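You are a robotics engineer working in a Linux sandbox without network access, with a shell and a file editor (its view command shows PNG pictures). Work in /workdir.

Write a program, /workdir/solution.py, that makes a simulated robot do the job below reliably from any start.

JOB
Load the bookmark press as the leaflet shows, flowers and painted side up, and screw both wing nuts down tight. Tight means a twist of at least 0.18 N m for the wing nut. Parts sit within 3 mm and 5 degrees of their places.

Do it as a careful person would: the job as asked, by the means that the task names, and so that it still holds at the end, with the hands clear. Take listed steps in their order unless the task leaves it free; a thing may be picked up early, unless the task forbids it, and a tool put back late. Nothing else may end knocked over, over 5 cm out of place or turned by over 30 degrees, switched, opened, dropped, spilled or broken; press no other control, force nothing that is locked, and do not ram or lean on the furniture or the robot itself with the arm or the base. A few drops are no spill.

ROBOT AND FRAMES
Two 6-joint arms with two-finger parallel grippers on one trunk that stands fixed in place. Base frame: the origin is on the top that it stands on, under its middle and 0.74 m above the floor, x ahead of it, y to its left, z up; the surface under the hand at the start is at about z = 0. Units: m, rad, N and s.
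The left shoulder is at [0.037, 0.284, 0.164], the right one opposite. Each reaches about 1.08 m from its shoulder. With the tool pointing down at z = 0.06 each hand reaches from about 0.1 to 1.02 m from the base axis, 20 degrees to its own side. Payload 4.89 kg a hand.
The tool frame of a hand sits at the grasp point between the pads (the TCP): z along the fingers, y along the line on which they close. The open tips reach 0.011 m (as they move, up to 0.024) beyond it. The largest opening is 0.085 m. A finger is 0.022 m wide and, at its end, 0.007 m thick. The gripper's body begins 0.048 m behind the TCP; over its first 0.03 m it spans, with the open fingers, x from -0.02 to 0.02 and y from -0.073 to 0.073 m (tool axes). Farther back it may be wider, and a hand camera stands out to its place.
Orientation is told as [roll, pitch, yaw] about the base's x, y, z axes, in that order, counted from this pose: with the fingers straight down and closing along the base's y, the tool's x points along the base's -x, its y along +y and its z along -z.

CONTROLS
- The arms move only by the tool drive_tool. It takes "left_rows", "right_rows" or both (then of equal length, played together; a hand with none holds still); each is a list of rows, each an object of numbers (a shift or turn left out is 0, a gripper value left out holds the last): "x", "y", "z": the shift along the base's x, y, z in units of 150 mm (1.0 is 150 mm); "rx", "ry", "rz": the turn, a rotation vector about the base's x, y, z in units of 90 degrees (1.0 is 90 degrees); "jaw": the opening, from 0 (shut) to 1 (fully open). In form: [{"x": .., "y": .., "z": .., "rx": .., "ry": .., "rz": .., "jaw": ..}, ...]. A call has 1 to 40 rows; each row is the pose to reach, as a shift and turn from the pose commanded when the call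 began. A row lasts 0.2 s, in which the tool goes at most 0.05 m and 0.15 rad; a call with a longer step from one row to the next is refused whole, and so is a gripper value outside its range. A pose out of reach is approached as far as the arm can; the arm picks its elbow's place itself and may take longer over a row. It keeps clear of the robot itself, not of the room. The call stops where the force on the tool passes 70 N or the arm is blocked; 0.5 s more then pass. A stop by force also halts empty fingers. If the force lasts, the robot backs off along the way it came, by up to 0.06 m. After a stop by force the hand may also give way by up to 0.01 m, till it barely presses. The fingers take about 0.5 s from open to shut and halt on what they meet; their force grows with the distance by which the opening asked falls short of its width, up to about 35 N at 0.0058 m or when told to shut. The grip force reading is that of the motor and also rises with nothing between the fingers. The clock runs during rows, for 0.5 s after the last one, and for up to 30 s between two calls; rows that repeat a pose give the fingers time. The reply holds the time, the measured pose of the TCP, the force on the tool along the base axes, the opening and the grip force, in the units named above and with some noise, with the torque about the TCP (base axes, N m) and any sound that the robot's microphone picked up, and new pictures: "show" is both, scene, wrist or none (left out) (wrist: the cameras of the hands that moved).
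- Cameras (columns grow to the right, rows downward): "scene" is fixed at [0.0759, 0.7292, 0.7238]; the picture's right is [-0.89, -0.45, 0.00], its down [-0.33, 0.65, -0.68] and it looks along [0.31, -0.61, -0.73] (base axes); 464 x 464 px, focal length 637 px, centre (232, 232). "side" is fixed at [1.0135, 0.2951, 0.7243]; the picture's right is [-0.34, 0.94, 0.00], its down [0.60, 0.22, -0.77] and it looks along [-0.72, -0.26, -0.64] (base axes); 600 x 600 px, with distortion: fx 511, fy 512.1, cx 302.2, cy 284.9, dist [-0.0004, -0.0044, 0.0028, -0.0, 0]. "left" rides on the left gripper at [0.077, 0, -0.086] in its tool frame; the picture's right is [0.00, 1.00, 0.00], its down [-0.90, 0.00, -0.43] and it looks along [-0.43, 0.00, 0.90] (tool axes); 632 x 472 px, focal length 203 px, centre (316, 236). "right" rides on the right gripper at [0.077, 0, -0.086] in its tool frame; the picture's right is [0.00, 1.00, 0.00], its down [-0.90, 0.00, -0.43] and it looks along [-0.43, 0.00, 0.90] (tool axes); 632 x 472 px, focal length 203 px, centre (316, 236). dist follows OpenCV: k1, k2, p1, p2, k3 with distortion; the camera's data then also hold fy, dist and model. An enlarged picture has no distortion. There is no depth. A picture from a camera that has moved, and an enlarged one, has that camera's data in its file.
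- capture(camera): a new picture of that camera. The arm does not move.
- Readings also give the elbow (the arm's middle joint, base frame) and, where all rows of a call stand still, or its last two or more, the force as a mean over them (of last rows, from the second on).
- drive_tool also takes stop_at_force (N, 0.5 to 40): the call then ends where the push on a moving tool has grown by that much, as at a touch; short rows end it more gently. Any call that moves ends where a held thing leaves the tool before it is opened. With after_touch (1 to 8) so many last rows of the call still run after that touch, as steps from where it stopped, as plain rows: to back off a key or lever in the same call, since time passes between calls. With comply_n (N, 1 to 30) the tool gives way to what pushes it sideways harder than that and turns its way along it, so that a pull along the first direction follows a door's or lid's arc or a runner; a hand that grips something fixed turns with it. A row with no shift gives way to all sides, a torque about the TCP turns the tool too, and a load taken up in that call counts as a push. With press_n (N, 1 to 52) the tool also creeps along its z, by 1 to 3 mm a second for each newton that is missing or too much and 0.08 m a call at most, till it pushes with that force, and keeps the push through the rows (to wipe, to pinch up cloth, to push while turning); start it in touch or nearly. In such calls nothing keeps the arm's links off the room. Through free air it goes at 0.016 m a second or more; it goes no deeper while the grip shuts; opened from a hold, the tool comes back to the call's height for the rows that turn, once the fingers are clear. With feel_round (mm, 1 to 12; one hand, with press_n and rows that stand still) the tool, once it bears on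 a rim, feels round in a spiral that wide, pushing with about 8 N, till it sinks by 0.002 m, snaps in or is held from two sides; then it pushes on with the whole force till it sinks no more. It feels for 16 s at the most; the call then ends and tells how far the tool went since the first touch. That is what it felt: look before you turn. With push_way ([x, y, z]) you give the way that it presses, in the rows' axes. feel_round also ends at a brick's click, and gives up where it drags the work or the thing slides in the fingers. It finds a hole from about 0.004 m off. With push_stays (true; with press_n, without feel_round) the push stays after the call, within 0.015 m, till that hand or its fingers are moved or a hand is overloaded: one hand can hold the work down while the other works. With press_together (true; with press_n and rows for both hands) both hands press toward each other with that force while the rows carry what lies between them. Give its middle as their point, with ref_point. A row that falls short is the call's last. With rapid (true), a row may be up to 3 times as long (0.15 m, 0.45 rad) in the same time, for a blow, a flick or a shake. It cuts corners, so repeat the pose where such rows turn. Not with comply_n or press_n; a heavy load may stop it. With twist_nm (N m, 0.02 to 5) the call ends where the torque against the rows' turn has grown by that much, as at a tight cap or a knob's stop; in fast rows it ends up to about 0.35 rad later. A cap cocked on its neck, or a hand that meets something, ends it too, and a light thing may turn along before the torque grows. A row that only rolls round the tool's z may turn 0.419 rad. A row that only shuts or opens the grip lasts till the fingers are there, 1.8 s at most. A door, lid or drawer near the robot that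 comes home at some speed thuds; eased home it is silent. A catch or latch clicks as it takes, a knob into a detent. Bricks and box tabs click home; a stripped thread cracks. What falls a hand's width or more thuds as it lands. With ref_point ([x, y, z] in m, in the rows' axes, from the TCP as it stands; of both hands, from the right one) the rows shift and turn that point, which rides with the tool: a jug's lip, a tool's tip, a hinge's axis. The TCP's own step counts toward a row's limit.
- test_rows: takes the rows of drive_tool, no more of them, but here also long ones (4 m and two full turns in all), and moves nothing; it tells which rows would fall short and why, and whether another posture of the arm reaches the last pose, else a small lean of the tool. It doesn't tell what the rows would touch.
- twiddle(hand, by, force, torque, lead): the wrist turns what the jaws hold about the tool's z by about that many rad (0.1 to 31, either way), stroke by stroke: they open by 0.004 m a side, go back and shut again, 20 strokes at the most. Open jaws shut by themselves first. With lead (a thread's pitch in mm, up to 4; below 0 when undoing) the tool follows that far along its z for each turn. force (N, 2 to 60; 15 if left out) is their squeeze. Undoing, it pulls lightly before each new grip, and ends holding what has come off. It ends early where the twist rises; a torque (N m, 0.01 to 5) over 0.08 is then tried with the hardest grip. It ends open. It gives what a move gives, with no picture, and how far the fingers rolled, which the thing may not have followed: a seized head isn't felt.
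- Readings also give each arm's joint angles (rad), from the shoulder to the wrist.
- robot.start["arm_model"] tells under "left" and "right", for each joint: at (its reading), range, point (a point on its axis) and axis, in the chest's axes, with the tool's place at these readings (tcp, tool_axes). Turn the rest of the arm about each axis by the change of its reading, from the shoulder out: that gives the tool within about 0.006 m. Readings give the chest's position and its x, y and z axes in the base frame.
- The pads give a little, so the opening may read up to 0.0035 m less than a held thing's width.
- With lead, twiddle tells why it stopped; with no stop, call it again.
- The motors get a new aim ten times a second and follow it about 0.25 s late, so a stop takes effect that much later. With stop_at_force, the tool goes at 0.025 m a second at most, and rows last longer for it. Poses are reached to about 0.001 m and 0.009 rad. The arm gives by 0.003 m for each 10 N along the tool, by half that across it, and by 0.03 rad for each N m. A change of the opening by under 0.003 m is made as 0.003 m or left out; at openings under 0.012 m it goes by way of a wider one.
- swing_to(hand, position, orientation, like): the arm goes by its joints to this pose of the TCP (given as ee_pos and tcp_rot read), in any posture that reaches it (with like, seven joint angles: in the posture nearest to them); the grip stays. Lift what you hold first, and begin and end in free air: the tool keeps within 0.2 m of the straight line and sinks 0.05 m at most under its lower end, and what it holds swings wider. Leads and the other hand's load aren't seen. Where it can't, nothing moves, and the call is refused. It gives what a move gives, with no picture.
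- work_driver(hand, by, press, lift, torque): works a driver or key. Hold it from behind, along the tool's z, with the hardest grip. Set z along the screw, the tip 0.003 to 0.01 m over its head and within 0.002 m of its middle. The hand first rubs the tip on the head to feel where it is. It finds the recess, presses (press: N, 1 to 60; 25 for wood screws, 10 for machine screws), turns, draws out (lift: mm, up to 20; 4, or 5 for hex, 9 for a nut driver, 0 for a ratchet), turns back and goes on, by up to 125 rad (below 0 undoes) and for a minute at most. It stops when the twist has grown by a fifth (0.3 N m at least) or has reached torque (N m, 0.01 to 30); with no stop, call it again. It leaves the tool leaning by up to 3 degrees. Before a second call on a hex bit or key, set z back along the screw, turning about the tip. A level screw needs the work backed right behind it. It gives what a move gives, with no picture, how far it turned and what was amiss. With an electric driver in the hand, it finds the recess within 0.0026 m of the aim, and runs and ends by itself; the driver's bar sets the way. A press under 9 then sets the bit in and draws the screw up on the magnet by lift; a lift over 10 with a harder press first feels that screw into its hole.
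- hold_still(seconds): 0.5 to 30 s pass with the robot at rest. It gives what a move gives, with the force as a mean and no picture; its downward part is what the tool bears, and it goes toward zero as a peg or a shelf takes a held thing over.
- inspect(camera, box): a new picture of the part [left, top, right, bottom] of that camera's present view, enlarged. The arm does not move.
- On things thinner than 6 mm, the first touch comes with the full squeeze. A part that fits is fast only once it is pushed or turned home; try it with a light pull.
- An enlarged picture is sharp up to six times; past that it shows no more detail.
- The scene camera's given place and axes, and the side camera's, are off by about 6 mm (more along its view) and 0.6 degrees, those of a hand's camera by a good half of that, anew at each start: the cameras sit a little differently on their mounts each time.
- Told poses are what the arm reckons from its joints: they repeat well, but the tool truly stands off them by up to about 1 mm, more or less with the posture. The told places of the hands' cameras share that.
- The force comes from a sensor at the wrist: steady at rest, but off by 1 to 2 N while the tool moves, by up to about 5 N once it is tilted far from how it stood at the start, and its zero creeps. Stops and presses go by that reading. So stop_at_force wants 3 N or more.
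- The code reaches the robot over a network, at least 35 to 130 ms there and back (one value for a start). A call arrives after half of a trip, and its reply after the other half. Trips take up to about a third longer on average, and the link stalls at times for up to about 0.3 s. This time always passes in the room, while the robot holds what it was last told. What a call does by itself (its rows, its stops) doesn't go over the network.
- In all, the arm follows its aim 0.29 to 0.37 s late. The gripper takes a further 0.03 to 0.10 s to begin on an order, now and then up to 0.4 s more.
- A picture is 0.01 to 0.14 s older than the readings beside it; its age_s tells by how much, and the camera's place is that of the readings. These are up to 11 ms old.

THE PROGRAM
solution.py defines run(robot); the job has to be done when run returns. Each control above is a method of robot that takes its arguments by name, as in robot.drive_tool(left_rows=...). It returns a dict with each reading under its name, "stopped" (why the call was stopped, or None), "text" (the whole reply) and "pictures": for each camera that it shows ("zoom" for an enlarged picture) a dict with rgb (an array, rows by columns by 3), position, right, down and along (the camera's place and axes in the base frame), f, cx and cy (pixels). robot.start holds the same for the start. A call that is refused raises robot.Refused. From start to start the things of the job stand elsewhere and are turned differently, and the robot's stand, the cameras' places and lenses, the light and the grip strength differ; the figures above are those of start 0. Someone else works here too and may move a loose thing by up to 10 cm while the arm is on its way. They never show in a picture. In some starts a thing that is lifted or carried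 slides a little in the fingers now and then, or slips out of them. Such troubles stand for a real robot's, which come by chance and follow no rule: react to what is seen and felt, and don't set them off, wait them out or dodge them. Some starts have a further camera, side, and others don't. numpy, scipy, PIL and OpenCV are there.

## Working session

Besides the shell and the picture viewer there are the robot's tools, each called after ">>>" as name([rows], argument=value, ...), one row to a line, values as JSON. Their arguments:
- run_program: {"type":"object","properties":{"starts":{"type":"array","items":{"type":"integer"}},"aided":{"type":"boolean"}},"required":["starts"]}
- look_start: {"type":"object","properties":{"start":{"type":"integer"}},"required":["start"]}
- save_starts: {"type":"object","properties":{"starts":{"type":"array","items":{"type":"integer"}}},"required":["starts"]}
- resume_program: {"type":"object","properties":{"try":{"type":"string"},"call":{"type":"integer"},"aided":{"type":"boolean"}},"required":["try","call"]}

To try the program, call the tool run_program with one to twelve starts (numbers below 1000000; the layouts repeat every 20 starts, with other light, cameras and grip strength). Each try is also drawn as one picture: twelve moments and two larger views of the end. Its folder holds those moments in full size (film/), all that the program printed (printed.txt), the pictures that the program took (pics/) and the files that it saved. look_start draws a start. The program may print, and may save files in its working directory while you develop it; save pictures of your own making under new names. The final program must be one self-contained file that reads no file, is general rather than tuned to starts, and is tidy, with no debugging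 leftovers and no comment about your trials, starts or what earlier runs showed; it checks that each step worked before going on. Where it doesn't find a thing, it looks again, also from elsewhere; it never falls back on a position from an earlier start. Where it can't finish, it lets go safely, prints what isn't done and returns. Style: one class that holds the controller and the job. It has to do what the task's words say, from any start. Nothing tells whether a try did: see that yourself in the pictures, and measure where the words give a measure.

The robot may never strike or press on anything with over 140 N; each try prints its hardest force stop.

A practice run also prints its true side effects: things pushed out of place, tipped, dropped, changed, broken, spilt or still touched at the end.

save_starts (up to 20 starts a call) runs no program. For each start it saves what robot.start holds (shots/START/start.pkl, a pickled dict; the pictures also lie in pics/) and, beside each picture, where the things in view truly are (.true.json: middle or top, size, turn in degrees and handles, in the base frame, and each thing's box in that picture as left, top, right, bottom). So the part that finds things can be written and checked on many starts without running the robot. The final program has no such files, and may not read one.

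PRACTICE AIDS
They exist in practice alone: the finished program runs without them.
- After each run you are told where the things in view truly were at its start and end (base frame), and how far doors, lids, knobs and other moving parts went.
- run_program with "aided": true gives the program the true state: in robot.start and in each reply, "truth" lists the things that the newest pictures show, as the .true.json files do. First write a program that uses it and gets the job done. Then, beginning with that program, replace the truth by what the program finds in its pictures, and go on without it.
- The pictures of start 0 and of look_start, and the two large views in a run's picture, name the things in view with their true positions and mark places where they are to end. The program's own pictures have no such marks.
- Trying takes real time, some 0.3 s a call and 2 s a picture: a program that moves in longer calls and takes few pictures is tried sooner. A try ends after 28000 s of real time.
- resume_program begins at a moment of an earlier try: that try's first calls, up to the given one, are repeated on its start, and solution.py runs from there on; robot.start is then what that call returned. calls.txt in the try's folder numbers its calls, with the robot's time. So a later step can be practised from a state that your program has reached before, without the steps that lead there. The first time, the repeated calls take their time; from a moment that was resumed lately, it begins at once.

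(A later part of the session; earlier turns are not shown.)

```bash
cd /workdir; sed -n 420,860p core.py
```

```text
            axes.append(link[:3, :3] @ axis)
            turn = rot(axis * angle)
            link = link @ frame(point - turn @ point, turn)
        return link @ frame(arm["tcp"], np.transpose(arm["tool_axes"])), np.array(points), np.array(axes)

    def joints_for(self, hand, angles, goal):
        """The angles near these that put the tool at the goal, or None."""
        low, high = np.transpose(self.arms[hand]["range"])
        for _ in range(20):
            tool, points, axes = self.forward(hand, angles)
            miss = np.r_[goal[:3, 3] - tool[:3, 3], unrot(goal[:3, :3] @ tool[:3, :3].T)]
            if norm(miss) < 1e-3:
                return angles if np.all((angles > low + 0.02) & (angles < high - 0.02) | (low == high)) else None
            jacobian = np.vstack([np.cross(axes, tool[:3, 3] - points).T, axes.T])
            change = jacobian.T @ np.linalg.solve(jacobian @ jacobian.T + 1e-5 * np.eye(6), miss)
            angles = angles + change * min(1, 0.3 / np.abs(change).max())
        return None

    def clearance(self, hand, angles, opening):
        """The least room between the arm, as a set of balls, and the table, its sides, the leaflet and the press."""
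        tool, points, _ = self.forward(hand, angles)
        half = opening / 2
        fingers = [[0, s * (half + 0.005), z, radius] for s in (-1, 1) for z, radius in ((0.005, 0.009), (-0.02, 0.013))]
        body = [[0, s * y, z, 0.02] for s in (-1, 1) for y, z in ((half + 0.008, -0.045), (half / 2 + 0.032, -0.07))]
        body += [[0, 0, z, 0.038] for z in (-0.095, -0.125, -0.16, -0.2)] + [[0, 0, -0.242, 0.058], [0.072, 0, -0.1, 0.03]]
        balls = np.array(fingers + body)
        centres = np.r_[apply(tool, balls[:, :3]), np.linspace(points[3], points[4], 5), points[5:6]]
        radii = np.r_[balls[:, 3], [0.06] * 6]
        room = [(centres[:, 2] - radii)[len(fingers):] - RAIL_TOP, 0.65 - radii - np.abs(centres[:, 1] - self.middle)]
        solids = []
        if self.leaflet is not None:
            wedge = np.array([[0, 0], [0.2, 0], [0.2, 0.27], [0.155, 0.27]])
            solids += solids_at(prism(wedge, -0.22, 0.22), self.leaflet @ frame(axes=rot([np.pi / 2, 0, 0])))
        room += [(centres @ solid[:, :3].T + solid[:, 3]).max(1) - radii for solid in solids]
        if self.press is not None:
            solid = solids_at(prism(box(-0.1, 0.1, -0.035, 0.035), 0, self.stack_top() + 0.012), self.press)[0]
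            room.append(((centres @ solid[:, :3].T + solid[:, 3]).max(1) - radii)[len(fingers):])
        return np.concatenate(room).min()

    # ------------------------------------------------------------ moving

    def route(self, hand, goals, opening=None, step=0.04):
        """Row poses through the goals that keep within the joints' ranges and off the room, or None."""
        opening = self.opening(hand) if opening is None else opening
        for long_way in (False, True):
            angles, path = np.array(self.now[hand + "_joint angles"]), [self.pose(hand)]
            least = min(0, self.clearance(hand, angles, opening) - 0.001)
            for goal in goals:
                high = min(path[-1][2, 3], goal[2, 3]) > TRAVEL_Z - 0.015
                legs = between(path[-1], goal, step, long_way and high and gap(path[-1], goal)[1] > 0.3)
                long_way = long_way and len(legs) < 22
                path += legs
            for pose in path[1:]:
                angles = self.joints_for(hand, angles, pose)
                if angles is None or self.clearance(hand, angles, opening) < least:
                    break
            else:
                return path[1:]
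        return None

    @staticmethod
    def rows(start, path):
        rows, last = [], np.zeros(3)
        for pose in path:
            turn = unrot(pose[:3, :3] @ start[:3, :3].T)
            last = turn if norm(turn - last) < np.pi else turn * (1 - 2 * np.pi / norm(turn))
            move = np.r_[(pose[:3, 3] - start[:3, 3]) / 0.15, last / (np.pi / 2)]
            rows.append(dict(zip(("x", "y", "z", "rx", "ry", "rz"), move.tolist())))
        return rows

    def plan(self, hand, goal, *further, opening=None):
        """A path over the things on the table to the goal, from which the further poses can be reached, or None."""
        start = self.pose(hand)
        rise, above = (shifted(pose, UP * max(0, TRAVEL_Z - pose[2, 3])) for pose in (start, goal))
        hub = tool_at([0.36, 0.18 * SIDE[hand], 0.25])
        for goals in ([rise, above, goal], [rise, hub, above, goal]):
            path = self.route(hand, goals + list(further), opening)
            if path:
                rows = self.rows(start, path[::-1][::len(path) // 40 + 1][::-1])
                if not any("short" in key for key in self.call("test_rows", **{hand + "_rows": rows})):
                    ends = [i for i, pose in enumerate(path) if max(gap(pose, goal)) < 1e-6]
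                    return path[:ends[0] + 1]
        return None

    def follow(self, hand, path, **options):
        """Drive along a path; True if the call was stopped."""
        start, path = self.pose(hand), path + path[-1:]
        for i in range(0, len(path), 40):
            if self.call("drive_tool", **{hand + "_rows": self.rows(start, path[i:i + 40])}, **options)["stopped"]:
                return True
            start = path[i:i + 40][-1]
        distance, angle = gap(self.pose(hand), path[-1])
        if distance > 0.008 or angle > 0.05:
            raise RuntimeError(f"the {hand} hand fell short of its goal")
        return False

    def go(self, hand, path):
        if path is None:
            raise RuntimeError(f"the {hand} hand has no clear way")
        if self.follow(hand, path):
            raise RuntimeError(self.now["stopped"])

    def travel(self, hand, goal):
        self.go(hand, self.plan(hand, goal))

    def move(self, hand, goal):
        self.go(hand, self.route(hand, [goal]))

    def rise(self, hand, height):
        self.move(hand, shifted(self.pose(hand), UP * max(0, height - self.pose(hand)[2, 3])))

    def settle(self, hand, goal):
        """Move, then take out what the joints' play leaves over."""
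        for _ in range(4):
            self.move(hand, goal)
            distance, angle = gap(self.pose(hand), goal)
            if distance < 0.0003 and angle < 0.003:
                break

    def lower(self, hand, goal, gently=0.008, force=3):
        """Go straight to the goal, slowly at the end; True if a touch ended it."""
        start = self.pose(hand)
        near = shifted(goal, UP * np.clip(start[2, 3] - goal[2, 3], 0, gently))
        return self.follow(hand, between(start, near, 0.004) + between(near, goal, 0.001), stop_at_force=force)

    def turn(self, hand, angle, pace, sink=0.0, **options):
        """Turn the hand about the vertical; True if the call was stopped."""
        steps = np.linspace(0, 1, int(abs(angle) / pace) + 2)[1:]
        rows = [{"rz": float(angle * t / (np.pi / 2)), "z": float(-sink * t / 0.15)} for t in steps]
        return bool(self.call("drive_tool", **{hand + "_rows": rows}, **options)["stopped"])

    def ease_off(self, hand):
        """Give way to the force on the hand, so that it does not spring when it opens."""
        give = np.array(self.now[hand + "_ft_force"]) * ARM_GIVE
        if norm(give) > 0.0008:
            self.call("drive_tool", **{hand + "_rows": [dict(zip("xyz", (give / 0.15).tolist()))] * 2})

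    def grip(self, hand, opening):
        self.call("drive_tool", **{hand + "_rows": [{"jaw": opening / 0.085}] * 2})
        return self.opening(hand)

    def park(self, hand):
        rest = tool_at([0.38, 0.33 * SIDE[hand], 0.45])
        if gap(self.pose(hand), rest)[0] > 0.02:
            self.travel(hand, rest)

    def choose(self, hand):
        """Give this hand the table."""
        self.park("right" if hand == "left" else "left")
        self.active = hand
        return hand

    def hands_for(self, place):
        return sorted(SIDE, key=lambda hand: -SIDE[hand] * place[1] - 0.1 * (hand == self.active))

    def take_hold(self, hand, width, opening):
        """Shut the fingers on a part of this width and lift it."""
        self.grip(hand, opening)
        self.load[hand] = width, self.pose(hand)
        self.check_grip(hand)
        self.rise(hand, TRAVEL_Z)
        self.check_grip(hand)

    def holds(self, hand):
        return hand in self.load and abs(self.opening(hand) - self.load[hand][0]) < 0.004

    def check_grip(self, hand):
        if not self.holds(hand):
            raise RuntimeError(f"the {hand} hand does not hold its part")

    def release(self, hand):
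        """Open the fingers clear of the part, and note where it is left."""
        self.load.pop(hand, None)
        self.last_place = self.pose(hand)[:3, 3]
        self.grip(hand, float(np.clip(self.opening(hand) + 0.014, 0.042, 0.085)))

    def let_go(self, hand):
        """Put what the hand still holds back where it came from, open and rise."""
        try:
            if self.holds(hand):
                self.travel(hand, shifted(self.load[hand][1], UP * 0.03))
                self.lower(hand, self.load[hand][1])
        except RuntimeError:
            if self.holds(hand):
                self.lower(hand, shifted(self.pose(hand), UP * (0.02 - self.pose(hand)[2, 3])))
        if hand in self.load:
            self.release(hand)
        elif self.opening(hand) < 0.04:
            self.ease_off(hand)
            self.grip(hand, 0.042)
        self.rise(hand, TRAVEL_Z)

    def persist(self, tries, step, *arguments):
        """Do a step; after a mishap, free the hands and do it anew."""
        for left in reversed(range(tries)):
            try:
                return step(*arguments)
            except RuntimeError:
                for hand in SIDE:
                    self.let_go(hand)
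                if not left:
                    raise

    # ------------------------------------------------------------ looking

    def view(self, hand, picture):
        image, centre = picture["rgb"].astype(np.float32), np.array([picture["cx"], picture["cy"]]) - 0.5
        f = picture["f"]
        if picture.get("dist") is not None:
            lens, ideal = (np.array([[f, 0, centre[0]], [0, fy, centre[1]], [0, 0, 1]]) for fy in (picture["fy"], f))
            image = cv2.undistort(image, lens, np.array(picture["dist"], float), None, ideal)
        tool = self.pose(hand)
        return {"hand": hand, "image": cv2.GaussianBlur(image, (0, 0), 0.6), "f": f, "centre": centre,
                "camera": tool @ self.mount[hand], "solids": solids_at(gripper_shape(self.opening(hand)), tool)}

    def look(self, hand):
        return self.view(hand, self.call("capture", camera=hand)["pictures"][hand])

    def magnify(self, view, point, size):
        """An enlarged picture of about this size (m) round a point."""
        whole = np.array(view["image"].shape[1::-1])
        pixels = np.ptp(project(view, point + size / 2 * np.r_[np.eye(3), -np.eye(3)]), axis=0).max()
        half = whole / 2 * np.clip(pixels / whole[1], 1 / 6, 0.9)
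        middle = np.clip(project(view, point), half + 1, whole - half - 1)
        reply = self.call("inspect", camera=view["hand"], box=np.r_[middle - half, middle + half].astype(int).tolist())
        zoom = self.view(view["hand"], reply["pictures"]["zoom"])
        return dict(zoom, image=cv2.GaussianBlur(zoom["image"], (0, 0), 0.8), solids=view["solids"])

    def survey(self, hand, stations):
        self.choose(hand)
        self.grip(hand, 0.085)
        views = []
        for x, y, z, yaw in stations:
            self.travel(hand, tool_at([x, y * SIDE[hand], z], yaw * DEG * SIDE[hand]))
            views.append(self.look(hand))
        return views

    def tints(self, view, points):
        """The colours at those of the points that are in sight."""
        seen = points[in_sight(view, points)]
        if not len(seen):
            return np.zeros((0, 2))
        return chroma(sample(view["image"], project(view, seen)[None])[0]) - self.wood.get(view["hand"], 0)

    def coloured(self, view, kind, points):
        tints, tolerance = self.tints(view, points), 0.035 + 0.12 * norm(TINT[kind]) + 0.06 * (kind == "base")
        return len(tints) > len(points) / 4 and norm(np.median(tints, 0) - TINT[kind]) < tolerance

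    def find_slabs(self, views, kind, guesses, radius, freedom):
        """(pose, support) of the sheets of this kind, or the press, near the guessed poses; the clearest first."""
        shape, face, found = self.shapes[kind], self.stack[-1] if kind == "press" else kind, []
        border = grid(np.linspace(-0.088, 0.088, 23), (-0.022, 0.022))
        for view in views:
            matches = (pose for pose in search(view, shape, guesses, radius, 0.002)
                       if self.coloured(view, face, apply(pose, border)))
            for match in itertools.islice(matches, 6):
                result = fit([view], shape, match, freedom, 0.004)
                found.append(fit(views, shape, result[0], freedom, 0.004) if views[1:] and result[1] > 0.35 else result)
        return distinct([(pose, support) for pose, support in found if support > (0.4 if kind == "press" else 0.46)])

    def any_way_round(self, views, kind, middle, radius, freedom, slope=0.0, bank=0.0):
        lean = frame(axes=rot([0, slope, 0]) @ rot([bank, 0, 0]))
        return self.find_slabs(views, kind, [level(*middle, yaw * DEG) @ lean for yaw in range(-87, 91, 3)], radius, freedom)

    def look_twice(self, place):
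        """Yield two views of a place, from either side of it."""
        hand = self.choose(self.hands_for(place)[0])
        self.grip(hand, 0.085)
        y = np.clip(place[1], -0.4, 0.4)
        x = np.clip(place[0], np.interp(abs(y), (0.15, 0.3), (0.29, 0.35)), self.leaflet[0, 3] - 0.06)
        for yaw in sorted((-55 * DEG, 55 * DEG), key=lambda yaw: abs(yaw - lean_and_yaw(self.pose(hand))[1])):
            self.travel(hand, tool_at([x, y, 0.17], yaw))
            yield self.look(hand)

    def calibrate(self, hand, views, sheets):
        """Find how the camera sits, such that all its views agree on where the sheets lie."""
        marks = []
        for view, (index, (kind, pose)) in itertools.product(views, enumerate(sheets)):
            guesses = [pose @ level(0, 0, 0, yaw * DEG) for yaw in (0, -1.5, 1.5)]
            for seen, _ in self.find_slabs([view], kind, guesses, 0.02, STEADY)[:1]:
                points, tangents = outline(self.shapes[kind], seen, view["camera"][:3, 3])
                shown = in_sight(view, points)
                offset, strength, way, _ = edge_offsets(view, points[shown], tangents[shown], 0.0004)
                marks.append((view["camera"], index, apply(inv(seen), points[shown]),
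                              apply(inv(view["camera"]), points[shown] + way * offset[:, None]),
                              way @ view["camera"][:3, :3] * strength[:, None]))
        if len(marks) < 8:
            raise RuntimeError(f"the {hand} camera shows too few sheets to be calibrated")

        def unpack(values):
            return frame(values[:3], rot(values[3:6])), [
                level(pose[0, 3] + x, pose[1, 3] + y, RAIL_TOP + THICKNESS[kind], heading(pose) + yaw)
                for (kind, pose), (x, y, yaw) in zip(sheets, values[6:].reshape(-1, 3))]

        def misses(values):
            error, poses = unpack(values)
            return 1000 * np.concatenate([np.sum((apply(inv(camera @ error) @ poses[index], points) - seen) * way, 1)
                                          for camera, index, points, seen, way in marks] + [0.05 * values])

        result = least_squares(misses, np.zeros(6 + 3 * len(sheets)), loss="cauchy", f_scale=0.4, x_scale=0.001)
        if np.median(np.abs(result.fun)) > 0.35:
            raise RuntimeError(f"the {hand} camera's views do not agree")
        error, poses = unpack(result.x)
        self.mount[hand] = self.mount[hand] @ error
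        for view in views:
            view["camera"] = view["camera"] @ error
        return [(kind, pose) for (kind, _), pose in zip(sheets, poses)]

    def find_leaflet(self, views):
        """The foot of the leaflet: a long strip of paper with bare wood before and beside it."""
        cell, paper, count = 0.004, 0, 1e-3
        for view in views:
            image, valid, points = top_view(view, np.array([0.5, 0, 0]), 0.45, cell)
            tints = chroma(image) - self.wood[view["hand"]]
            paper, count = paper + valid * (tints @ TINT["leaflet"] > 0.5 * norm(TINT["leaflet"]) ** 2), count + valid
        pattern = np.zeros((125, 12), np.float32)
        pattern[10:115, :6], pattern[:, 6:], pattern[10:115, 6:] = -1, -1, 1
        match = cv2.filter2D((paper / count - 0.5).astype(np.float32), -1, pattern, borderType=cv2.BORDER_CONSTANT)
        match[np.abs(points[..., 0] - 0.5) > 0.13] = 0
        if match.max() < 0.25 * pattern.size:
            raise RuntimeError("the leaflet was not found")
        x, y, _ = points.reshape(-1, 3)[match.argmax()]
        self.leaflet = level(x - cell, y, 0)

    def take_stock(self):
        """Look the table over: the sheets, the cameras' mounts, the leaflet and the press."""
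        overviews, self.places = [], {kind: [] for kind in ORDER}
        for hand, side in SIDE.items():
            views = self.survey(hand, OVERVIEW + CLOSE_VIEWS)
            table = grid(np.arange(0.14, 0.46, 0.01), side * np.arange(-0.1, 0.45, 0.01))
            self.wood[hand] = self.wood.get(hand, 0) + np.median(np.vstack([self.tints(v, table) for v in views[:4]]), 0)
            sheets = []
            for view, kind in itertools.product(views[:2], sorted(set(ORDER))):
                middle = 0.34, 0.3 * side, RAIL_TOP + THICKNESS[kind]
                for pose, support in self.any_way_round([view], kind, middle, 0.24, STEADY):
                    if support > 0.57 and all(gap(pose, old)[0] > 0.05 for _, old in sheets):
                        sheets.append((kind, pose))
            sheets = self.calibrate(hand, views, sheets)
            outer = max((pose for _, pose in sheets), key=lambda pose: pose[1, 3] * side)
            self.stages[hand] = [apply(outer, [-0.008, -inward * side, 0]) for inward in (0, 0.05)]
            for kind, pose in sheets:
                self.places[kind].append(pose[:3, 3])
            overviews += views[:4]
        self.middle = np.mean([spots[0][1] for spots in self.stages.values()])
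        self.find_leaflet(overviews)
        if not any(self.see_press(view, (0.32, self.middle), 0.2) for view in overviews):
            raise RuntimeError("the press was not found")

    def see_press(self, view, place, radius):
        """Find the press near a place; False if this view does not show it."""
        for pose, _ in self.any_way_round([view], "press", (*place, self.stack_top()), radius, FLAT)[:1]:
            yaw = 0 if self.press is None else heading(self.press)
            self.press = level(*pose[:2, 3], 0, yaw + wrap(2 * (heading(pose) - yaw)) / 2)
            return True
        return False

    def bolt(self, end):
        return apply(self.press, [end * BOLT_X, 0, BOLT_TOP])

    def see_bolt(self, view, end):
        """The top of a bolt, from an enlarged picture; None if it is not where the press's pose puts it."""
        shape, guess = bolt_shape(min(0.02, BOLT_TOP - self.stack_top() - 0.002)), frame(self.bolt(end))
        zoom = self.magnify(view, guess[:3, 3] - 0.005 * UP, 0.04)
        starts = [guess, *itertools.islice(search(zoom, shape, [guess], 0.003, 0.0003), 2)]
        pose, support = max((fit([zoom], shape, start, (0.003, 0.003) + (1e-5,) * 4, 0.001) for start in starts),
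                            key=lambda result: result[1])
        return pose[:3, 3] if support > 0.42 else None

    def hover_over_press(self, hand, station, held):
        """Go to station(), which follows the press, and find the press from there; held() gives the hand's load."""
        for height in (0, 0.1, 0, 0.18, 0):
            self.travel(hand, shifted(station(), UP * height))
            view = self.look(hand)
            load = held(view)
            aim = station()
            seen = any(self.see_press(view, self.press[:2, 3], radius) for radius in (0.01, 0.15))
            if seen and not height and gap(aim, station())[0] < 0.012:
                return view, load
        raise RuntimeError("the press is not in sight")

    # ------------------------------------------------------------ the sheets

    def spot_sheet(self, views, kind, place, radius):
        """The pose of the sheet of this kind that is nearest to a place, however it lies; None if there is none."""
        found = []
        for z, slope, bank in LIES:
            found = distinct(found + self.any_way_round(views, kind, (*place[:2], z), radius, LOOSE, slope * DEG, bank * DEG))
            if any(support > 0.62 and norm(pose[:2, 3] - place[:2]) < 0.05 for pose, support in found):
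                break
        return min(found, key=lambda sheet: norm(sheet[0][:2, 3] - place[:2]) - 0.3 * sheet[1], default=[None])[0]

    def find_sheet(self, kind):
        """The pose of the sheet in work, looked for where it was last and then all over the table."""
        around = [np.array([0.35, self.middle + y, 0]) for y in (0, 0.3, -0.3)]
        for place in around if self.last_place is None else [self.last_place] + around:
            sheet = self.spot_sheet(list(self.look_twice(place)), kind, place, 0.16)
            if sheet is not None:
                self.last_place = sheet[:3, 3]
                return sheet
        raise RuntimeError(f"the {kind} was not found")

    def drag(self, hand, sheet, way):
        """Draw a sheet a little way along with the finger tips, off or away from what it lies against."""
        self.rise(hand, sheet[2, 3] + 0.06)
        self.grip(hand, 0.012)
        touch = tool_at(apply(sheet, [0, 0, 0]) + 0.012 * way + UP * finger_reach(0.012), heading(sheet) + np.pi / 2)
        self.travel(hand, shifted(touch, 0.015 * UP))
        self.lower(hand, shifted(touch, -0.02 * UP), 0.025)
        self.follow(hand, between(self.pose(hand), shifted(self.pose(hand), 0.035 * way), 0.002), press_n=5)

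    def take_sheet(self, kind, sheet):
        """Pinch a sheet by its long edges and lift it. Returns the hand and the sheet's pose in the tool's frame."""
        def grasp(short=0.0):
            on_rails = abs(sheet[2, 3] - THICKNESS[kind] - RAIL_TOP) < 0.002 and tilt(sheet) < 0.03
            depth = THICKNESS[kind] + (0.0026 if on_rails else -0.0003)
            return sheet @ frame([0.008, 0, finger_reach(SHEET_WIDTH) - depth + short], DOWN)

        def look_again():
            for pose, _ in self.find_slabs([self.look(hand)], kind, [sheet], 0.008, STEADY)[:1]:
                return pose if tilt(pose) > 0.03 else level(*pose[:3, 3], heading(pose))
            raise RuntimeError(f"the {kind} is no longer where it was")

        for hand, turn in itertools.product(self.hands_for(sheet[:3, 3]), (0, np.pi)):
            sheet = sheet @ level(0, 0, 0, turn)
            self.grip(self.choose(hand), 0.066)
            path = self.plan(hand, grasp(0.05), grasp())
            if path:
                break
        else:
            raise RuntimeError(f"the {kind} is out of reach")
        self.go(hand, path)
        sheet = look_again()
        self.settle(hand, grasp(0.02))
        moment = np.array(self.now[hand + "_moment"])
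        self.lower(hand, grasp(), 0.008)
        if self.pose(hand)[2, 3] > grasp()[2, 3] + THICKNESS[kind] - 0.002:
            across, bank = level(0, 0, 0, heading(sheet))[:3, 1], sheet[2, 1]
            away = bank if abs(bank) > 0.1 else (self.now[hand + "_moment"] - moment) @ sheet[:3, 0]
            self.drag(hand, sheet, -np.sign(away) * across)
            raise RuntimeError(f"the fingers found no room beside the {kind}")
        held = inv(self.pose(hand)) @ sheet
```

```bash
cd /workdir; sed -n 860,1300p core.py; cat dev.py; cat ed.py
```

```text
        held = inv(self.pose(hand)) @ sheet
        held[1, 3] = 0
        self.take_hold(hand, SHEET_WIDTH, SHEET_WIDTH - 0.007)
        return hand, held

    def see_held_sheet(self, view, kind, held):
        """The held sheet's pose in the tool's frame, measured anew. It is added to what blocks the view."""
        hand, shape = view["hand"], self.shapes[kind]
        self.check_grip(hand)
        tool, freedom = self.pose(hand), (0.005, 0.001, 0.003, 0.03, 0.05, 0.01)
        sheet, support = fit([view], shape, tool @ held, freedom)
        if support < 0.55:
            slides = itertools.product(np.arange(-0.03, 0.031, 0.005), (0, 0.004, -0.004), np.arange(-16, 17, 4) * DEG)
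            sheet, support = max((fit([view], shape, tool @ held @ frame([x, 0, z], rot([0, pitch, 0])), freedom)
                                  for x, z, pitch in slides), key=lambda result: result[1])
        if support < 0.45:
            raise RuntimeError(f"the {kind} is not seen in the hand")
        zooms = [self.magnify(view, apply(sheet, [end * BOLT_X, 0, 0]), 0.07) for end in (-1, 1)]
        sheet = fit([view] + zooms, shape, sheet, freedom, 0.001)[0]
        view["solids"] = view["solids"] + solids_at(shape, sheet)
        return inv(tool) @ sheet

    def slip_on(self, hand, kind, held):
        """Bring the held sheet's holes down over both bolts and let go."""
        def crosswise():
            yaw = heading(self.press) - np.copysign(np.pi / 2, heading(self.press))
            return tool_at(apply(level(*self.press[:2, 3], TRAVEL_Z, yaw), [0.03, 0, 0]), yaw)

        def tool_for(clearance):
            return shifted(self.press, UP * (BOLT_TOP + clearance + THICKNESS[kind])) @ inv(held)

        for _ in range(4):
            view, held = self.hover_over_press(hand, crosswise, lambda view: self.see_held_sheet(view, kind, held))
            rear, front = self.see_bolt(view, -1), self.see_bolt(view, 1)
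            if rear is None or front is None or abs(norm(front - rear) - 2 * BOLT_X) > 0.003:
                continue
            self.press = level(*(rear + front)[:2] / 2, 0, np.arctan2(*(front - rear)[1::-1]))
            self.travel(hand, tool_for(0.008))
            held = self.see_held_sheet(self.look(hand), kind, held)
            self.settle(hand, tool_for(0.003))
            self.lower(hand, tool_for(-0.008), 0.011, force=4)
            self.check_grip(hand)
            if self.pose(hand)[2, 3] < tool_for(-0.0055)[2, 3]:
                tips = apply(tool_for(0), finger_corners(SHEET_WIDTH))[:, 2].min()
                self.lower(hand, tool_for(self.stack_top() + 0.0015 - min(tips, BOLT_TOP)), 0.002, force=6)
                if self.see_bolt(self.look(hand), -1) is not None:
                    self.release(hand)
                    return
        raise RuntimeError(f"the {kind} did not go onto the bolts")

    def seated(self, kind):
        """Whether a sheet of this kind that was left at the press lies on the stack with the bolts through it."""
        if self.last_place is None or norm(self.last_place[:2] - self.press[:2, 3]) > 0.05:
            return False
        hand = self.choose(self.active)
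        self.travel(hand, tool_at(apply(self.press, [0.04, 0, 0.15]), heading(self.press)))
        view, top = self.look(hand), shifted(self.press, UP * (self.stack_top() + THICKNESS[kind]))
        corners = [grid(x * np.linspace(0.06, 0.088, 8), (y * 0.019, y * 0.023)) for x in (-1, 1) for y in (-1, 1)]
        return (all(self.coloured(view, kind, apply(top, corner)) for corner in corners)
                and all(self.see_bolt(view, end) is not None for end in (-1, 1)))

    def lay(self, kind):
        if not self.seated(kind):
            hand, held = self.take_sheet(kind, self.find_sheet(kind))
            self.slip_on(hand, kind, held)
            if not self.seated(kind):
                raise RuntimeError(f"the {kind} does not lie on the stack")
        self.stack.append(kind)
        self.shapes["press"] = press_shape(self.stack_top())

    # ------------------------------------------------------------ the nuts

    def steel_spots(self, views):
        """Places of small grey things on the table, the likeliest first."""
        cell, grey, count = 0.003, 0, 1e-3
        for view in views:
            image, valid, points = top_view(view, np.array([0.35, self.middle, 0.012]), 0.6, cell)
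            valid &= norm(points[..., :2] - view["camera"][:2, 3], axis=2) < 0.38
            steel = np.exp(-0.5 * (norm(chroma(image) - self.wood[view["hand"]] - TINT["steel"], axis=2) / 0.1) ** 2)
            grey, count = grey + valid * steel, count + valid
        grey = (grey / count).astype(np.float32)
        spots = cv2.GaussianBlur(grey, (0, 0), 2) - 1.5 * cv2.GaussianBlur(grey, (0, 0), 8)
        local = apply(inv(self.leaflet), points)
        open_table = (points[..., 0] > 0.05) & (np.abs(points[..., 1] - self.middle) < 0.57)
        open_table &= local[..., 0] < np.where(np.abs(local[..., 1]) < 0.22, 0, 0.19)
        peaks = (spots == cv2.dilate(spots, np.ones((13, 13)))) & (spots > 0.06) & open_table
        off_press = np.any(np.abs(apply(inv(self.press), points[peaks]))[:, :2] > (0.125, 0.05), 1)
        return points[peaks][np.argsort(-spots[peaks] * np.where(off_press, 1, 0.1))][:6]

    def best_nut(self, views, starts, freedom):
        return max((fit(views, self.nut, start, freedom, 0.0015) for start in starts),
                   key=lambda result: result[1], default=(None, 0))

    def examine(self, place, attitudes):
        """The pose of a nut near this place, from two enlarged pictures; None if there is none."""
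        guesses = [frame(place, rot(UP * yaw * DEG) @ rot([slope * DEG, 0, 0]) @ rot(UP * roll * DEG))
                   for slope, roll in attitudes for yaw in range(0, 360 if slope else 180, 12)]
        zooms, sightings = [], []
        for view in self.look_twice(place):
            zooms.append(self.magnify(view, place, 0.08))
            matches = itertools.islice(search(zooms[-1], self.nut, guesses, 0.02, 0.0007), 16)
            fits = [fit(zooms[-1:], self.nut, match, (0.005,) * 3 + (0.2,) * 3, 0.0015) for match in matches]
            sightings.append([pose for pose, _ in sorted(fits, key=lambda result: -result[1])[:4]])
        starts, eyes = [], [zoom["camera"][:3, 3] for zoom in zooms]
        for pair in itertools.product(*sightings):
            rays = np.column_stack([pose[:3, 3] - eye for pose, eye in zip(pair, eyes)])
            lengths = np.linalg.lstsq(rays * [1, -1], eyes[1] - eyes[0], rcond=None)[0]
            starts += [frame((sum(eyes) + rays @ lengths) / 2, pose[:3, :3]) for pose in pair]
        nut, support = self.best_nut(zooms, starts, (0.005,) * 3 + (0.2,) * 3)
        return nut if support > 0.36 else None

    def find_nut(self):
        """The pose of a loose nut, looked for where it was last and then all over the table."""
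        def places():
            if self.last_place is not None:
                over_press = np.all(np.abs(apply(inv(self.press), self.last_place)[:2]) < (0.1, 0.035))
                yield np.array([*self.last_place[:2], 0.012 + self.stack_top() * over_press])
            for hand in self.hands_for([0, 0] if self.last_place is None else self.last_place):
                views = self.survey(hand, OVERVIEW)
                self.see_press(views[0], self.press[:2, 3], 0.15)
                yield from self.steel_spots(views)

        for place in places():
            nut = self.examine(place, NUT_ATTITUDES)
            if nut is not None and all(norm(nut[:3, 3] - self.bolt(end)) > 0.015 for end in self.nuts):
                self.last_place = nut[:3, 3]
                return nut
        raise RuntimeError("no loose wing nut was found")

    def pinch_pose(self, nut, yaw, pitch):
        """The tool's pose for a pinch across the wing tips."""
        wing_tips = apply(nut, [[-NUT_SPAN / 2, 0, 0.006], [NUT_SPAN / 2, 0, 0.006]])
        slope = np.arcsin(nut[2, 0]) * np.sign(np.sin(heading(nut) - yaw))
        tool = tool_at([0, 0, 0], yaw, pitch, slope - np.clip(slope, -20 * DEG, 20 * DEG))
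        pad = [-0.006 * np.sign(pitch), 0, finger_reach(NUT_SPAN) - 0.005]
        tool = shifted(tool, wing_tips.mean(0) - apply(tool, pad))
        floor = apply(nut, self.nut["edges"][:, 0])[:, 2].min()
        lowest = max(floor + 0.0006, wing_tips[:, 2].min() - 0.007)
        return shifted(tool, UP * (lowest - apply(tool, finger_corners(NUT_SPAN))[:, 2].min()))

    @staticmethod
    def ways_to_set_down(held):
        """(cost, yaw, pitch), best first: leave the nut standing, or else lying with its wings toward the robot."""
        ways = []
        for yaw, pitch in itertools.product((0, -90, 90), range(-20, 71, 10)):
            nut = tool_at([0, 0, 0], yaw * DEG, pitch * DEG) @ held
            slope = tilt(nut) / DEG
            cost = slope if slope < 27 else 130 + abs(slope - 90) + 30 * nut[0, 2]
            ways.append((cost + abs(pitch) / 10 + abs(yaw) / 3, yaw * DEG, pitch * DEG))
        return sorted(ways)

    def take_nut(self, nut):
        """Pinch a nut and lift it. Returns the hand and the nut's pose in the tool's frame."""
        def cost(way):
            held = inv(self.pinch_pose(nut, heading(nut) + way[0] + way[1], way[2])) @ nut
            effort = -100 if held[2, 2] < -0.98 else self.ways_to_set_down(held)[0][0]
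            return effort + (8 * abs(way[1]) + 1.2 * abs(way[2])) / DEG + np.sin(heading(nut)) * -np.sign(way[0])

        ways = sorted(itertools.product((-np.pi / 2, np.pi / 2), np.array([0, -8, 8]) * DEG,
                                        np.array([0, -20, 20, 35, 50]) * DEG), key=cost)
        for hand, (side, skew, pitch) in itertools.product(self.hands_for(nut[:3, 3]), ways):
            self.choose(hand)
            pinch = self.pinch_pose(nut, heading(nut) + side + skew, pitch)
            path = self.plan(hand, shifted(pinch, 0.04 * UP), pinch, opening=0.044)
            if path:
                break
        else:
            raise RuntimeError("the wing nut is out of reach")
        self.grip(hand, 0.044)
        self.go(hand, path)
        zoom = self.magnify(self.look(hand), nut[:3, 3], 0.05)
        starts = [nut, *itertools.islice(search(zoom, self.nut, [nut], 0.005, 0.0005), 2)]
        nut, support = self.best_nut([zoom], starts, (0.0007,) * 3 + (0.03,) * 3)
        if support < 0.33:
            raise RuntimeError("the wing nut is no longer where it was")
        pinch = self.pinch_pose(nut, heading(nut) + side + skew, pitch)
        self.settle(hand, shifted(pinch, 0.02 * UP))
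        if self.lower(hand, pinch):
            self.move(hand, shifted(self.pose(hand), 0.0015 * UP))
        held = inv(self.pose(hand)) @ nut
        held[1, 3] = 0
        self.take_hold(hand, NUT_SPAN, 0.02)
        return hand, held

    def set_down(self, hand, held):
        """Put the held nut on the hand's rest board, standing if the hand can lean far enough."""
        points = np.r_[apply(held, self.nut["edges"][:, 0]), finger_corners(NUT_SPAN)]
        for (_, yaw, pitch), spot in itertools.product(self.ways_to_set_down(held), self.stages[hand]):
            tool = tool_at([0, 0, 0], yaw, pitch)
            tool = shifted(tool, [*(spot - apply(tool, held[:3, 3]))[:2], BOARD_TOP - apply(tool, points)[:, 2].min()])
            path = self.plan(hand, shifted(tool, 0.025 * UP), tool)
            if path:
                break
        else:
            raise RuntimeError("there is no room to set the wing nut down")
        self.go(hand, path)
        self.lower(hand, shifted(tool, -0.012 * UP), 0.017)
        self.check_grip(hand)
        self.release(hand)
        self.last_place = apply(self.pose(hand), held[:3, 3])
        self.rise(hand, TRAVEL_Z)

    def see_held_nut(self, view, held):
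        """The held nut's pose in the tool's frame, measured anew."""
        self.check_grip(view["hand"])
        tool = self.pose(view["hand"])
        zoom = self.magnify(view, apply(tool, held[:3, 3]), 0.04)
        guesses = [tool @ frame(held[:3, 3], rot([0, pitch * DEG, 0]) @ held[:3, :3]) for pitch in range(-20, 21, 10)]
        starts = [tool @ held, *itertools.islice(search(zoom, self.nut, guesses, 0.008, 0.0004), 4)]
        nut, support = self.best_nut([zoom], starts, (0.003, 0.003, 0.001, 0.1, 0.02, 0.05))
        if support < 0.3:
            raise RuntimeError("the wing nut is not seen in the hand")
        return inv(tool) @ nut

    def stroke_start(self, hand, end):
        """A yaw from which this hand can turn half a turn and a little more over the bolt, or None."""
        place = self.bolt(end) + 0.023 * UP
        for yaw in np.array([95, 60, 130, 25, 160, -10]) * DEG:
            sweep = [tool_at(place, yaw - turn) for turn in (0, 1.7, 3.4)]
            if self.plan(hand, tool_at([*place[:2], TRAVEL_Z], yaw), *sweep, opening=0.042):
                return yaw
        return None

    def start_thread(self, hand, held):
        """Set the upright nut on a free bolt and give it its first half turn."""
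        for end in sorted({-1, 1} - set(self.nuts), key=lambda end: -self.bolt(end)[1] * SIDE[hand]):
            yaw = self.stroke_start(hand, end)
            if yaw is not None:
                break
        else:
            raise RuntimeError("the free bolt is out of reach")
        for _ in range(4):
            view, held = self.hover_over_press(hand, lambda: tool_at([*self.bolt(end)[:2], TRAVEL_Z + 0.01], yaw),
                                               lambda view: self.see_held_nut(view, held))
            if held[2, 2] > -np.cos(5 * DEG):
                return self.set_down(hand, held)
            top = self.see_bolt(view, end)
            if top is None:
                continue
            tool = tool_at([0, 0, 0], yaw)
            tool = shifted(tool, top - apply(tool @ held, [0, 0, -NUT_HEIGHT / 2]))
            self.settle(hand, shifted(tool, 0.004 * UP))
            touched = self.lower(hand, shifted(tool, -0.007 * UP), 0.011)
            if touched and self.pose(hand)[2, 3] < tool[2, 3] - 0.0015:
                self.turn(hand, -np.pi, 0.2, press_n=3, twist_nm=0.12)
                self.check_grip(hand)
                self.ease_off(hand)
                self.release(hand)
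                self.rise(hand, TRAVEL_Z)
                self.last_place = None
                self.nuts.append(end)
                return None
        raise RuntimeError("the wing nut did not go onto the bolt")

    def see_nut_on_bolt(self, end):
        """The pose of the nut on this bolt. If it is gone, the bolt counts as free again."""
        for _ in range(2):
            nut = self.examine(self.bolt(end) + 0.003 * UP, NUT_ATTITUDES[:1])
            self.see_press(self.look(self.active), self.press[:2, 3], 0.15)
            if nut is not None and norm((nut[:3, 3] - self.bolt(end))[:2]) < 0.005:
                return nut
        self.tight.discard(end)
        if self.see_bolt(self.look(self.active), end) is not None:
            self.nuts.remove(end)
        raise RuntimeError("the wing nut is not seen on its bolt")

    def grip_wings(self, hand):
        if not 0.0015 < self.grip(hand, 0) < 0.007:
            raise RuntimeError("the fingers do not hold the wings")

    def screw_down(self, hand, nut, top_yaw, seated):
        """Grip the wings by their faces, run the nut down stroke by stroke and tighten it."""
        yaw, end_yaw = top_yaw - (top_yaw - heading(nut)) % np.pi, top_yaw - np.pi - 0.2
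        place = nut[:3, 3] + UP * (0.0018 + finger_reach(0.003))
        self.grip(hand, 0.042)
        self.travel(hand, tool_at(place + 0.02 * UP, yaw))
        self.settle(hand, tool_at(place + 0.012 * UP, yaw))
        if self.lower(hand, tool_at(place, yaw)):
            raise RuntimeError("the fingers met something above the wing nut")
        unloaded, free_run = self.now[hand + "_moment"][2], nut[2, 3] - NUT_HEIGHT / 2 - self.stack_top()
        self.grip_wings(hand)
        slack = 0
        for _ in range(90):
            yaw += wrap(lean_and_yaw(self.pose(hand))[1] - yaw)
            if yaw - end_yaw < 0.15:
                self.ease_off(hand)
                self.grip(hand, 0.042)
                self.turn(hand, np.pi, 0.4)
                self.grip_wings(hand)
                yaw += np.pi
            elif not seated:
                angle = yaw - end_yaw - 0.05
                sink = angle / (2 * np.pi) * THREAD_PITCH
                seated = self.turn(hand, -angle, 0.3 if free_run > 0.002 else 0.12, sink, twist_nm=0.09)
                yaw, free_run, slack = yaw - angle / 2, free_run - sink, 0
            else:
                self.turn(hand, -0.1, 0.1, press_n=HOLD_DOWN)
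                twist = self.now[hand + "_moment"][2] - unloaded
                if twist >= TWIST:
                    self.ease_off(hand)
                    self.grip(hand, 0.042)
                    self.rise(hand, TRAVEL_Z)
                    return
                slack += twist < 0.08
                seated = slack < 4
                if not seated:
                    self.ease_off(hand)
        raise RuntimeError("the wing nut does not come tight")

    def tighten(self, end):
        """Screw the nut on this bolt tight, and see that it sits on the board."""
        nut = self.see_nut_on_bolt(end)
        for hand in self.hands_for(nut[:3, 3]):
            yaw = self.stroke_start(self.choose(hand), end)
            if yaw is not None:
                break
        else:
            raise RuntimeError("the wing nut on the bolt is out of reach")
        self.screw_down(hand, nut, yaw, end in self.tight)
        self.tight.discard(end)
        if self.see_nut_on_bolt(end)[2, 3] - NUT_HEIGHT / 2 > self.stack_top() + 0.002:
            raise RuntimeError("the wing nut has stopped above the board")
        self.tight.add(end)

    def fasten(self):
        """Bring one more nut onto a bolt, standing it up first if need be, and screw it tight."""
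        for _ in range(6):
            for end in set(self.nuts) - self.tight:
                return self.tighten(end)
            hand, held = self.take_nut(self.find_nut())
            if held[2, 2] < -np.cos(5 * DEG):
                self.start_thread(hand, held)
            else:
                self.set_down(hand, held)
        raise RuntimeError("the wing nut could not be stood up")

    # ------------------------------------------------------------ the job

    def run(self):
        try:
            for hand in SIDE:
                self.rise(hand, 0.34)
            self.persist(3, self.take_stock)
            for kind in ORDER:
                self.last_place = self.places[kind].pop() if self.places[kind] else None
                self.persist(6, self.lay, kind)
            self.last_place = None
            while len(self.tight) < 2:
                self.persist(8, self.fasten)
            self.persist(3, self.tighten, self.nuts[0])
        except RuntimeError as trouble:
            print(f"Stopped: {trouble}.")
        try:
            for hand in SIDE:
                self.let_go(hand)
                self.park(hand)
        except RuntimeError as trouble:
            print(f"The hands are not parked: {trouble}.")
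        left = [f"lay the {kind}" for kind in ORDER[len(self.stack) - 1:]]
        left += ["screw a wing nut tight"] * (2 - len(self.tight))
        print("Not done: " + ", ".join(left) + "." if left else "The press is loaded and both wing nuts are tight.")


def run(robot):
    BookmarkPress(robot).run()


# ======== development wrapper (not part of the final program)
import pickle, time, traceback, os, sys
_fit=fit
LOG=open('log.txt','w')
def log(*a):
    print(*a,file=LOG); LOG.flush()
def brief(x):
    if isinstance(x,np.ndarray):
        if x.shape==(4,4):
            if x[2,2]<-0.1 or True:
                return f"[{x[0,3]*1000:.1f} {x[1,3]*1000:.1f} {x[2,3]*1000:.1f} h{heading(x)/DEG:.1f} t{tilt(x)/DEG:.1f}]"
        return np.array2string(x,precision=4,suppress_small=True,threshold=20).replace('\n','')
    if isinstance(x,dict): return '<view>' if 'image' in x else '<dict>'
    if isinstance(x,(list,tuple)): return '('+' '.join(brief(y) for y in x[:6])+')'
    if isinstance(x,(float,np.floating)): return f'{x:.4g}'
    if callable(x): return '<f>'
    return str(x)
class Dev(BookmarkPress):
    depth=0; ncall=0; nimg=0; npic=0; fits=[]
    def call(self,control,**k):
        r=super().call(control,**k)
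        if control=='test_rows' and any('short' in x for x in r): log('  '*self.depth,'TEST',r['text'][:300].replace('\n',' | '))
        if control!='test_rows':
            notes=[l for l in r['text'].split('\n') if l and not l.startswith(('left_','right_','chest','clock')) and 'joints allow' not in l] if 'left_ee_pos' in r else []
            h='left' if 'left_rows' in k else 'right'
            if control=='drive_tool' and (r['stopped'] or notes or len(k)>1): log('  '*self.depth,'.',r['clock'],{a:b for a,b in k.items() if 'rows' not in a},(r['stopped'] or '').split(';')[0][:70].replace('the force on the tool changed','F').replace('stopped in ',''),r[h+'_ee_pos'],r[h+'_tcp_rot'][2],'F',r[h+'_ft_force'],'Mz',r[h+'_moment'][2],'w',r[h+'_grip_width'],[n[:100] for n in notes if not n.startswith('stopped')])
        for t in r.get('truth') or []:
            if any(w in t['name'] for w in ('nut','press b','card','blotter')) and 'rest' not in t['name'] and r.get('pictures') and control=='capture':
                key=(t['name'],tuple(t['centre']),t['yaw'],t['tilt'])
                if key not in self.seen and t['centre'][2]<0.075: self.seen.add(key); log('  '*self.depth,'  TRUTH',*key)
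        return r
    seen=set()
    def save(self,name,items):
        for views,shape,pose,sup in items:
            for v in views[-2:]:
                im=np.clip(v['image'][...,::-1],0,255).astype(np.uint8).copy()
                X,_=outline(shape,pose,v['camera'][:3,3])
                for u in project(v,X[in_sight(v,X)]): cv2.circle(im,tuple(np.round(u*4).astype(int)),3,(0,255,0),-1,cv2.LINE_AA,2)
                cv2.putText(im,f'{name} {sup:.2f} t{self.now["clock"]:.0f}',(5,22),0,0.7,(0,0,255),2)
                cv2.imwrite(f'o{self.nimg:03d}_{name}.jpg',im); self.nimg+=1
def fit(views,shape,guess,freedom,reach=0.003):
    r=_fit(views,shape,guess,freedom,reach); Dev.fits.append((views,shape,r[0],r[1])); return r
def traced(name,pic):
    f=getattr(BookmarkPress,name)
    def g(self,*a,**k):
        quiet=name in('find_slabs','best_nut','see_bolt','see_press','bolt_in_hole','see_held_sheet','see_held_nut','steel_spots','stroke_start','seated')
        if not quiet: log('  '*self.depth,self.now['clock'],name,*map(brief,a))
        self.depth+=1; n=len(Dev.fits)
        try: r=f(self,*a,**k)
        except RuntimeError as e:
            self.depth-=1
            if not getattr(e,'told',0):
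                e.told=1; log('  '*self.depth,'!!!',self.now['clock'],name,e); TROUBLE.append(f"{self.now['clock']:.0f} {name}: {e}")
                F=Dev.fits[n:]
                if F and pic: self.save('X'+name,[max(F,key=lambda x:x[3])])
            raise
        self.depth-=1
        F=Dev.fits[n:]
        sup=sorted((round(float(x[3]),2) for x in F),reverse=True)[:4]
        mute=name=='find_slabs' and (self.leaflet is None or not r or self.depth>2 or a[1]=='press') or (name=='seated' and not r and not F)
        if (r is not None or quiet) and not mute: log('  '*self.depth,'->',name,a[1] if name=='find_slabs' else '',brief(r),sup if pic or name=='see_press' else '',brief(self.press) if name=='see_press' else '')
        if F and pic and not mute and (r is not None and len(r) if name=='find_slabs' else True): self.save(name,[F[-1] if name=='see_held_sheet' else max(F,key=lambda x:x[3])])
        if self.depth<=1: del Dev.fits[:]
        return r
    setattr(Dev,name,g)
TROUBLE=[]
for n in 'take_stock lay find_sheet take_sheet slip_on drag seated fasten find_nut examine take_nut set_down start_thread see_nut_on_bolt screw_down tighten see_press steel_spots stroke_start'.split(): traced(n,False)
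for n in 'find_slabs best_nut see_bolt see_held_sheet see_held_nut'.split(): traced(n,True)
def run(robot):
    d=Dev(robot); t=time.process_time()
    try: d.run()
    except Exception: log(traceback.format_exc()); print(traceback.format_exc()[-600:])
    log('mount',{h:(m[:3,3]*1000).round(1).tolist() for h,m in d.mount.items()},'leaflet',brief(d.leaflet),'cpu',time.process_time()-t)
    print('; '.join(TROUBLE)[:500])
class Ed:
    def __init__(s,f='core.py'): s.f=f; s.s=open(f).read()
    def rep(s,a,b,cnt=1):
        assert s.s.count(a)==cnt,(a,s.s.count(a))
        s.s=s.s.replace(a,b)
    def block(s,start,end,new):
        i=s.s.index(start); j=s.s.index(end,i+1)
        s.s=s.s[:i]+new+s.s[j:]
    def save(s):
        open(s.f,'w').write(s.s)
        open('solution.py','w').write(open('core.py').read()+open('dev.py').read())
        compile(open('solution.py').read(),'solution.py','exec')
```

```bash
cd /workdir; ls; ls tries 2>/dev/null | tail; cat lg.py; cat t8.py | head -60; ls data
```

```text
cal0.py
cal1.py
core.py
data
dev.py
ed.py
exp_drop.py
leaf.py
lg.py
lib0.py
lib1.py
m0.py
mont.py
nut.py
nuts20.py
pics
runs
shots
solution.py
start0
t1.py
t2.py
t3.py
t4.py
t5.py
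t6.py
t7.py
t8.py
truth.py
v
vis.py
import sys,re
f,a,b=sys.argv[1],float(sys.argv[2]),float(sys.argv[3]); w=int(sys.argv[4]) if len(sys.argv)>4 else 150
t=0
for l in open(f'runs/{f}/log.txt'):
    m=re.match(r'\s*(?:\. |!!! )?(\d+\.\d) ',l)
    if m: t=float(m.group(1))
    if a<=t<=b: print(l.rstrip().strip()[:w])
import pickle,numpy as np,sys,time
from multiprocessing import Pool
from core import *
class R: pass
def cases():
    for s in (1,3,4,5,6,7,8,9,10,12):
        for i,e in enumerate(pickle.load(open(f'data/drops/{s}.pkl','rb'))):
            if e['how'] in('way','turn'): yield s,i,e
def setup(s,e):
    r=R(); r.start=pickle.load(open(f'shots/{s}/start.pkl','rb')); b=BookmarkPress(r)
    b.wood=e['wood']; b.press=e['press']; b.stack=e['stack']
    views=[dict(v,image=cv2.GaussianBlur(v['image'].astype(np.float32),(0,0),0.6)) for v in e['views']]
    nm={'card':'corrugated card','painted board':'painted press board'}.get(e['kind'],e['kind'])
    T=sorted([t for t in e['truth'] if t['name']==nm],key=lambda t:norm(np.array(t['centre'])[:2]-e['place'][:2]))
    return b,views,T
def err(pose,kind,t):
    c=apply(pose,[0,0,-THICKNESS[kind]/2])
    return norm(c-t['centre'])*1000,abs(wrap(2*(heading(pose)-t['yaw']*DEG))/2/DEG),abs(tilt(pose)/DEG-t['tilt'])
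def good(pose,kind,t):
    a=err(pose,kind,t); return a[0]<3 and a[1]<2.5 and a[2]<4
def job(c):
    s,i,e=c; b,views,T=setup(s,e); kind=e['kind']; t0=time.process_time(); two=[views[0],views[2]]
    p=b.spot_sheet(two,kind,e['place'],0.16)
    ok=p is not None and good(p,kind,T[0])
    return f"{s}.{i}:{time.process_time()-t0:.0f}s"+('' if ok else f" BAD {kind} t{T[0]['tilt']} {np.round(err(p,kind,T[0])) if p is not None else None}")
if __name__=='__main__':
    with Pool(2) as p:
        for l in p.imap(job,cases()): print(l,end='  ')
cal.pkl
drops
s0.pkl
s1.pkl
s10.pkl
s11.pkl
s12.pkl
s13.pkl
s14.pkl
s15.pkl
s16.pkl
s17.pkl
s18.pkl
s19.pkl
s2.pkl
s3.pkl
s4.pkl
s5.pkl
s6.pkl
s7.pkl
s8.pkl
s9.pkl
```

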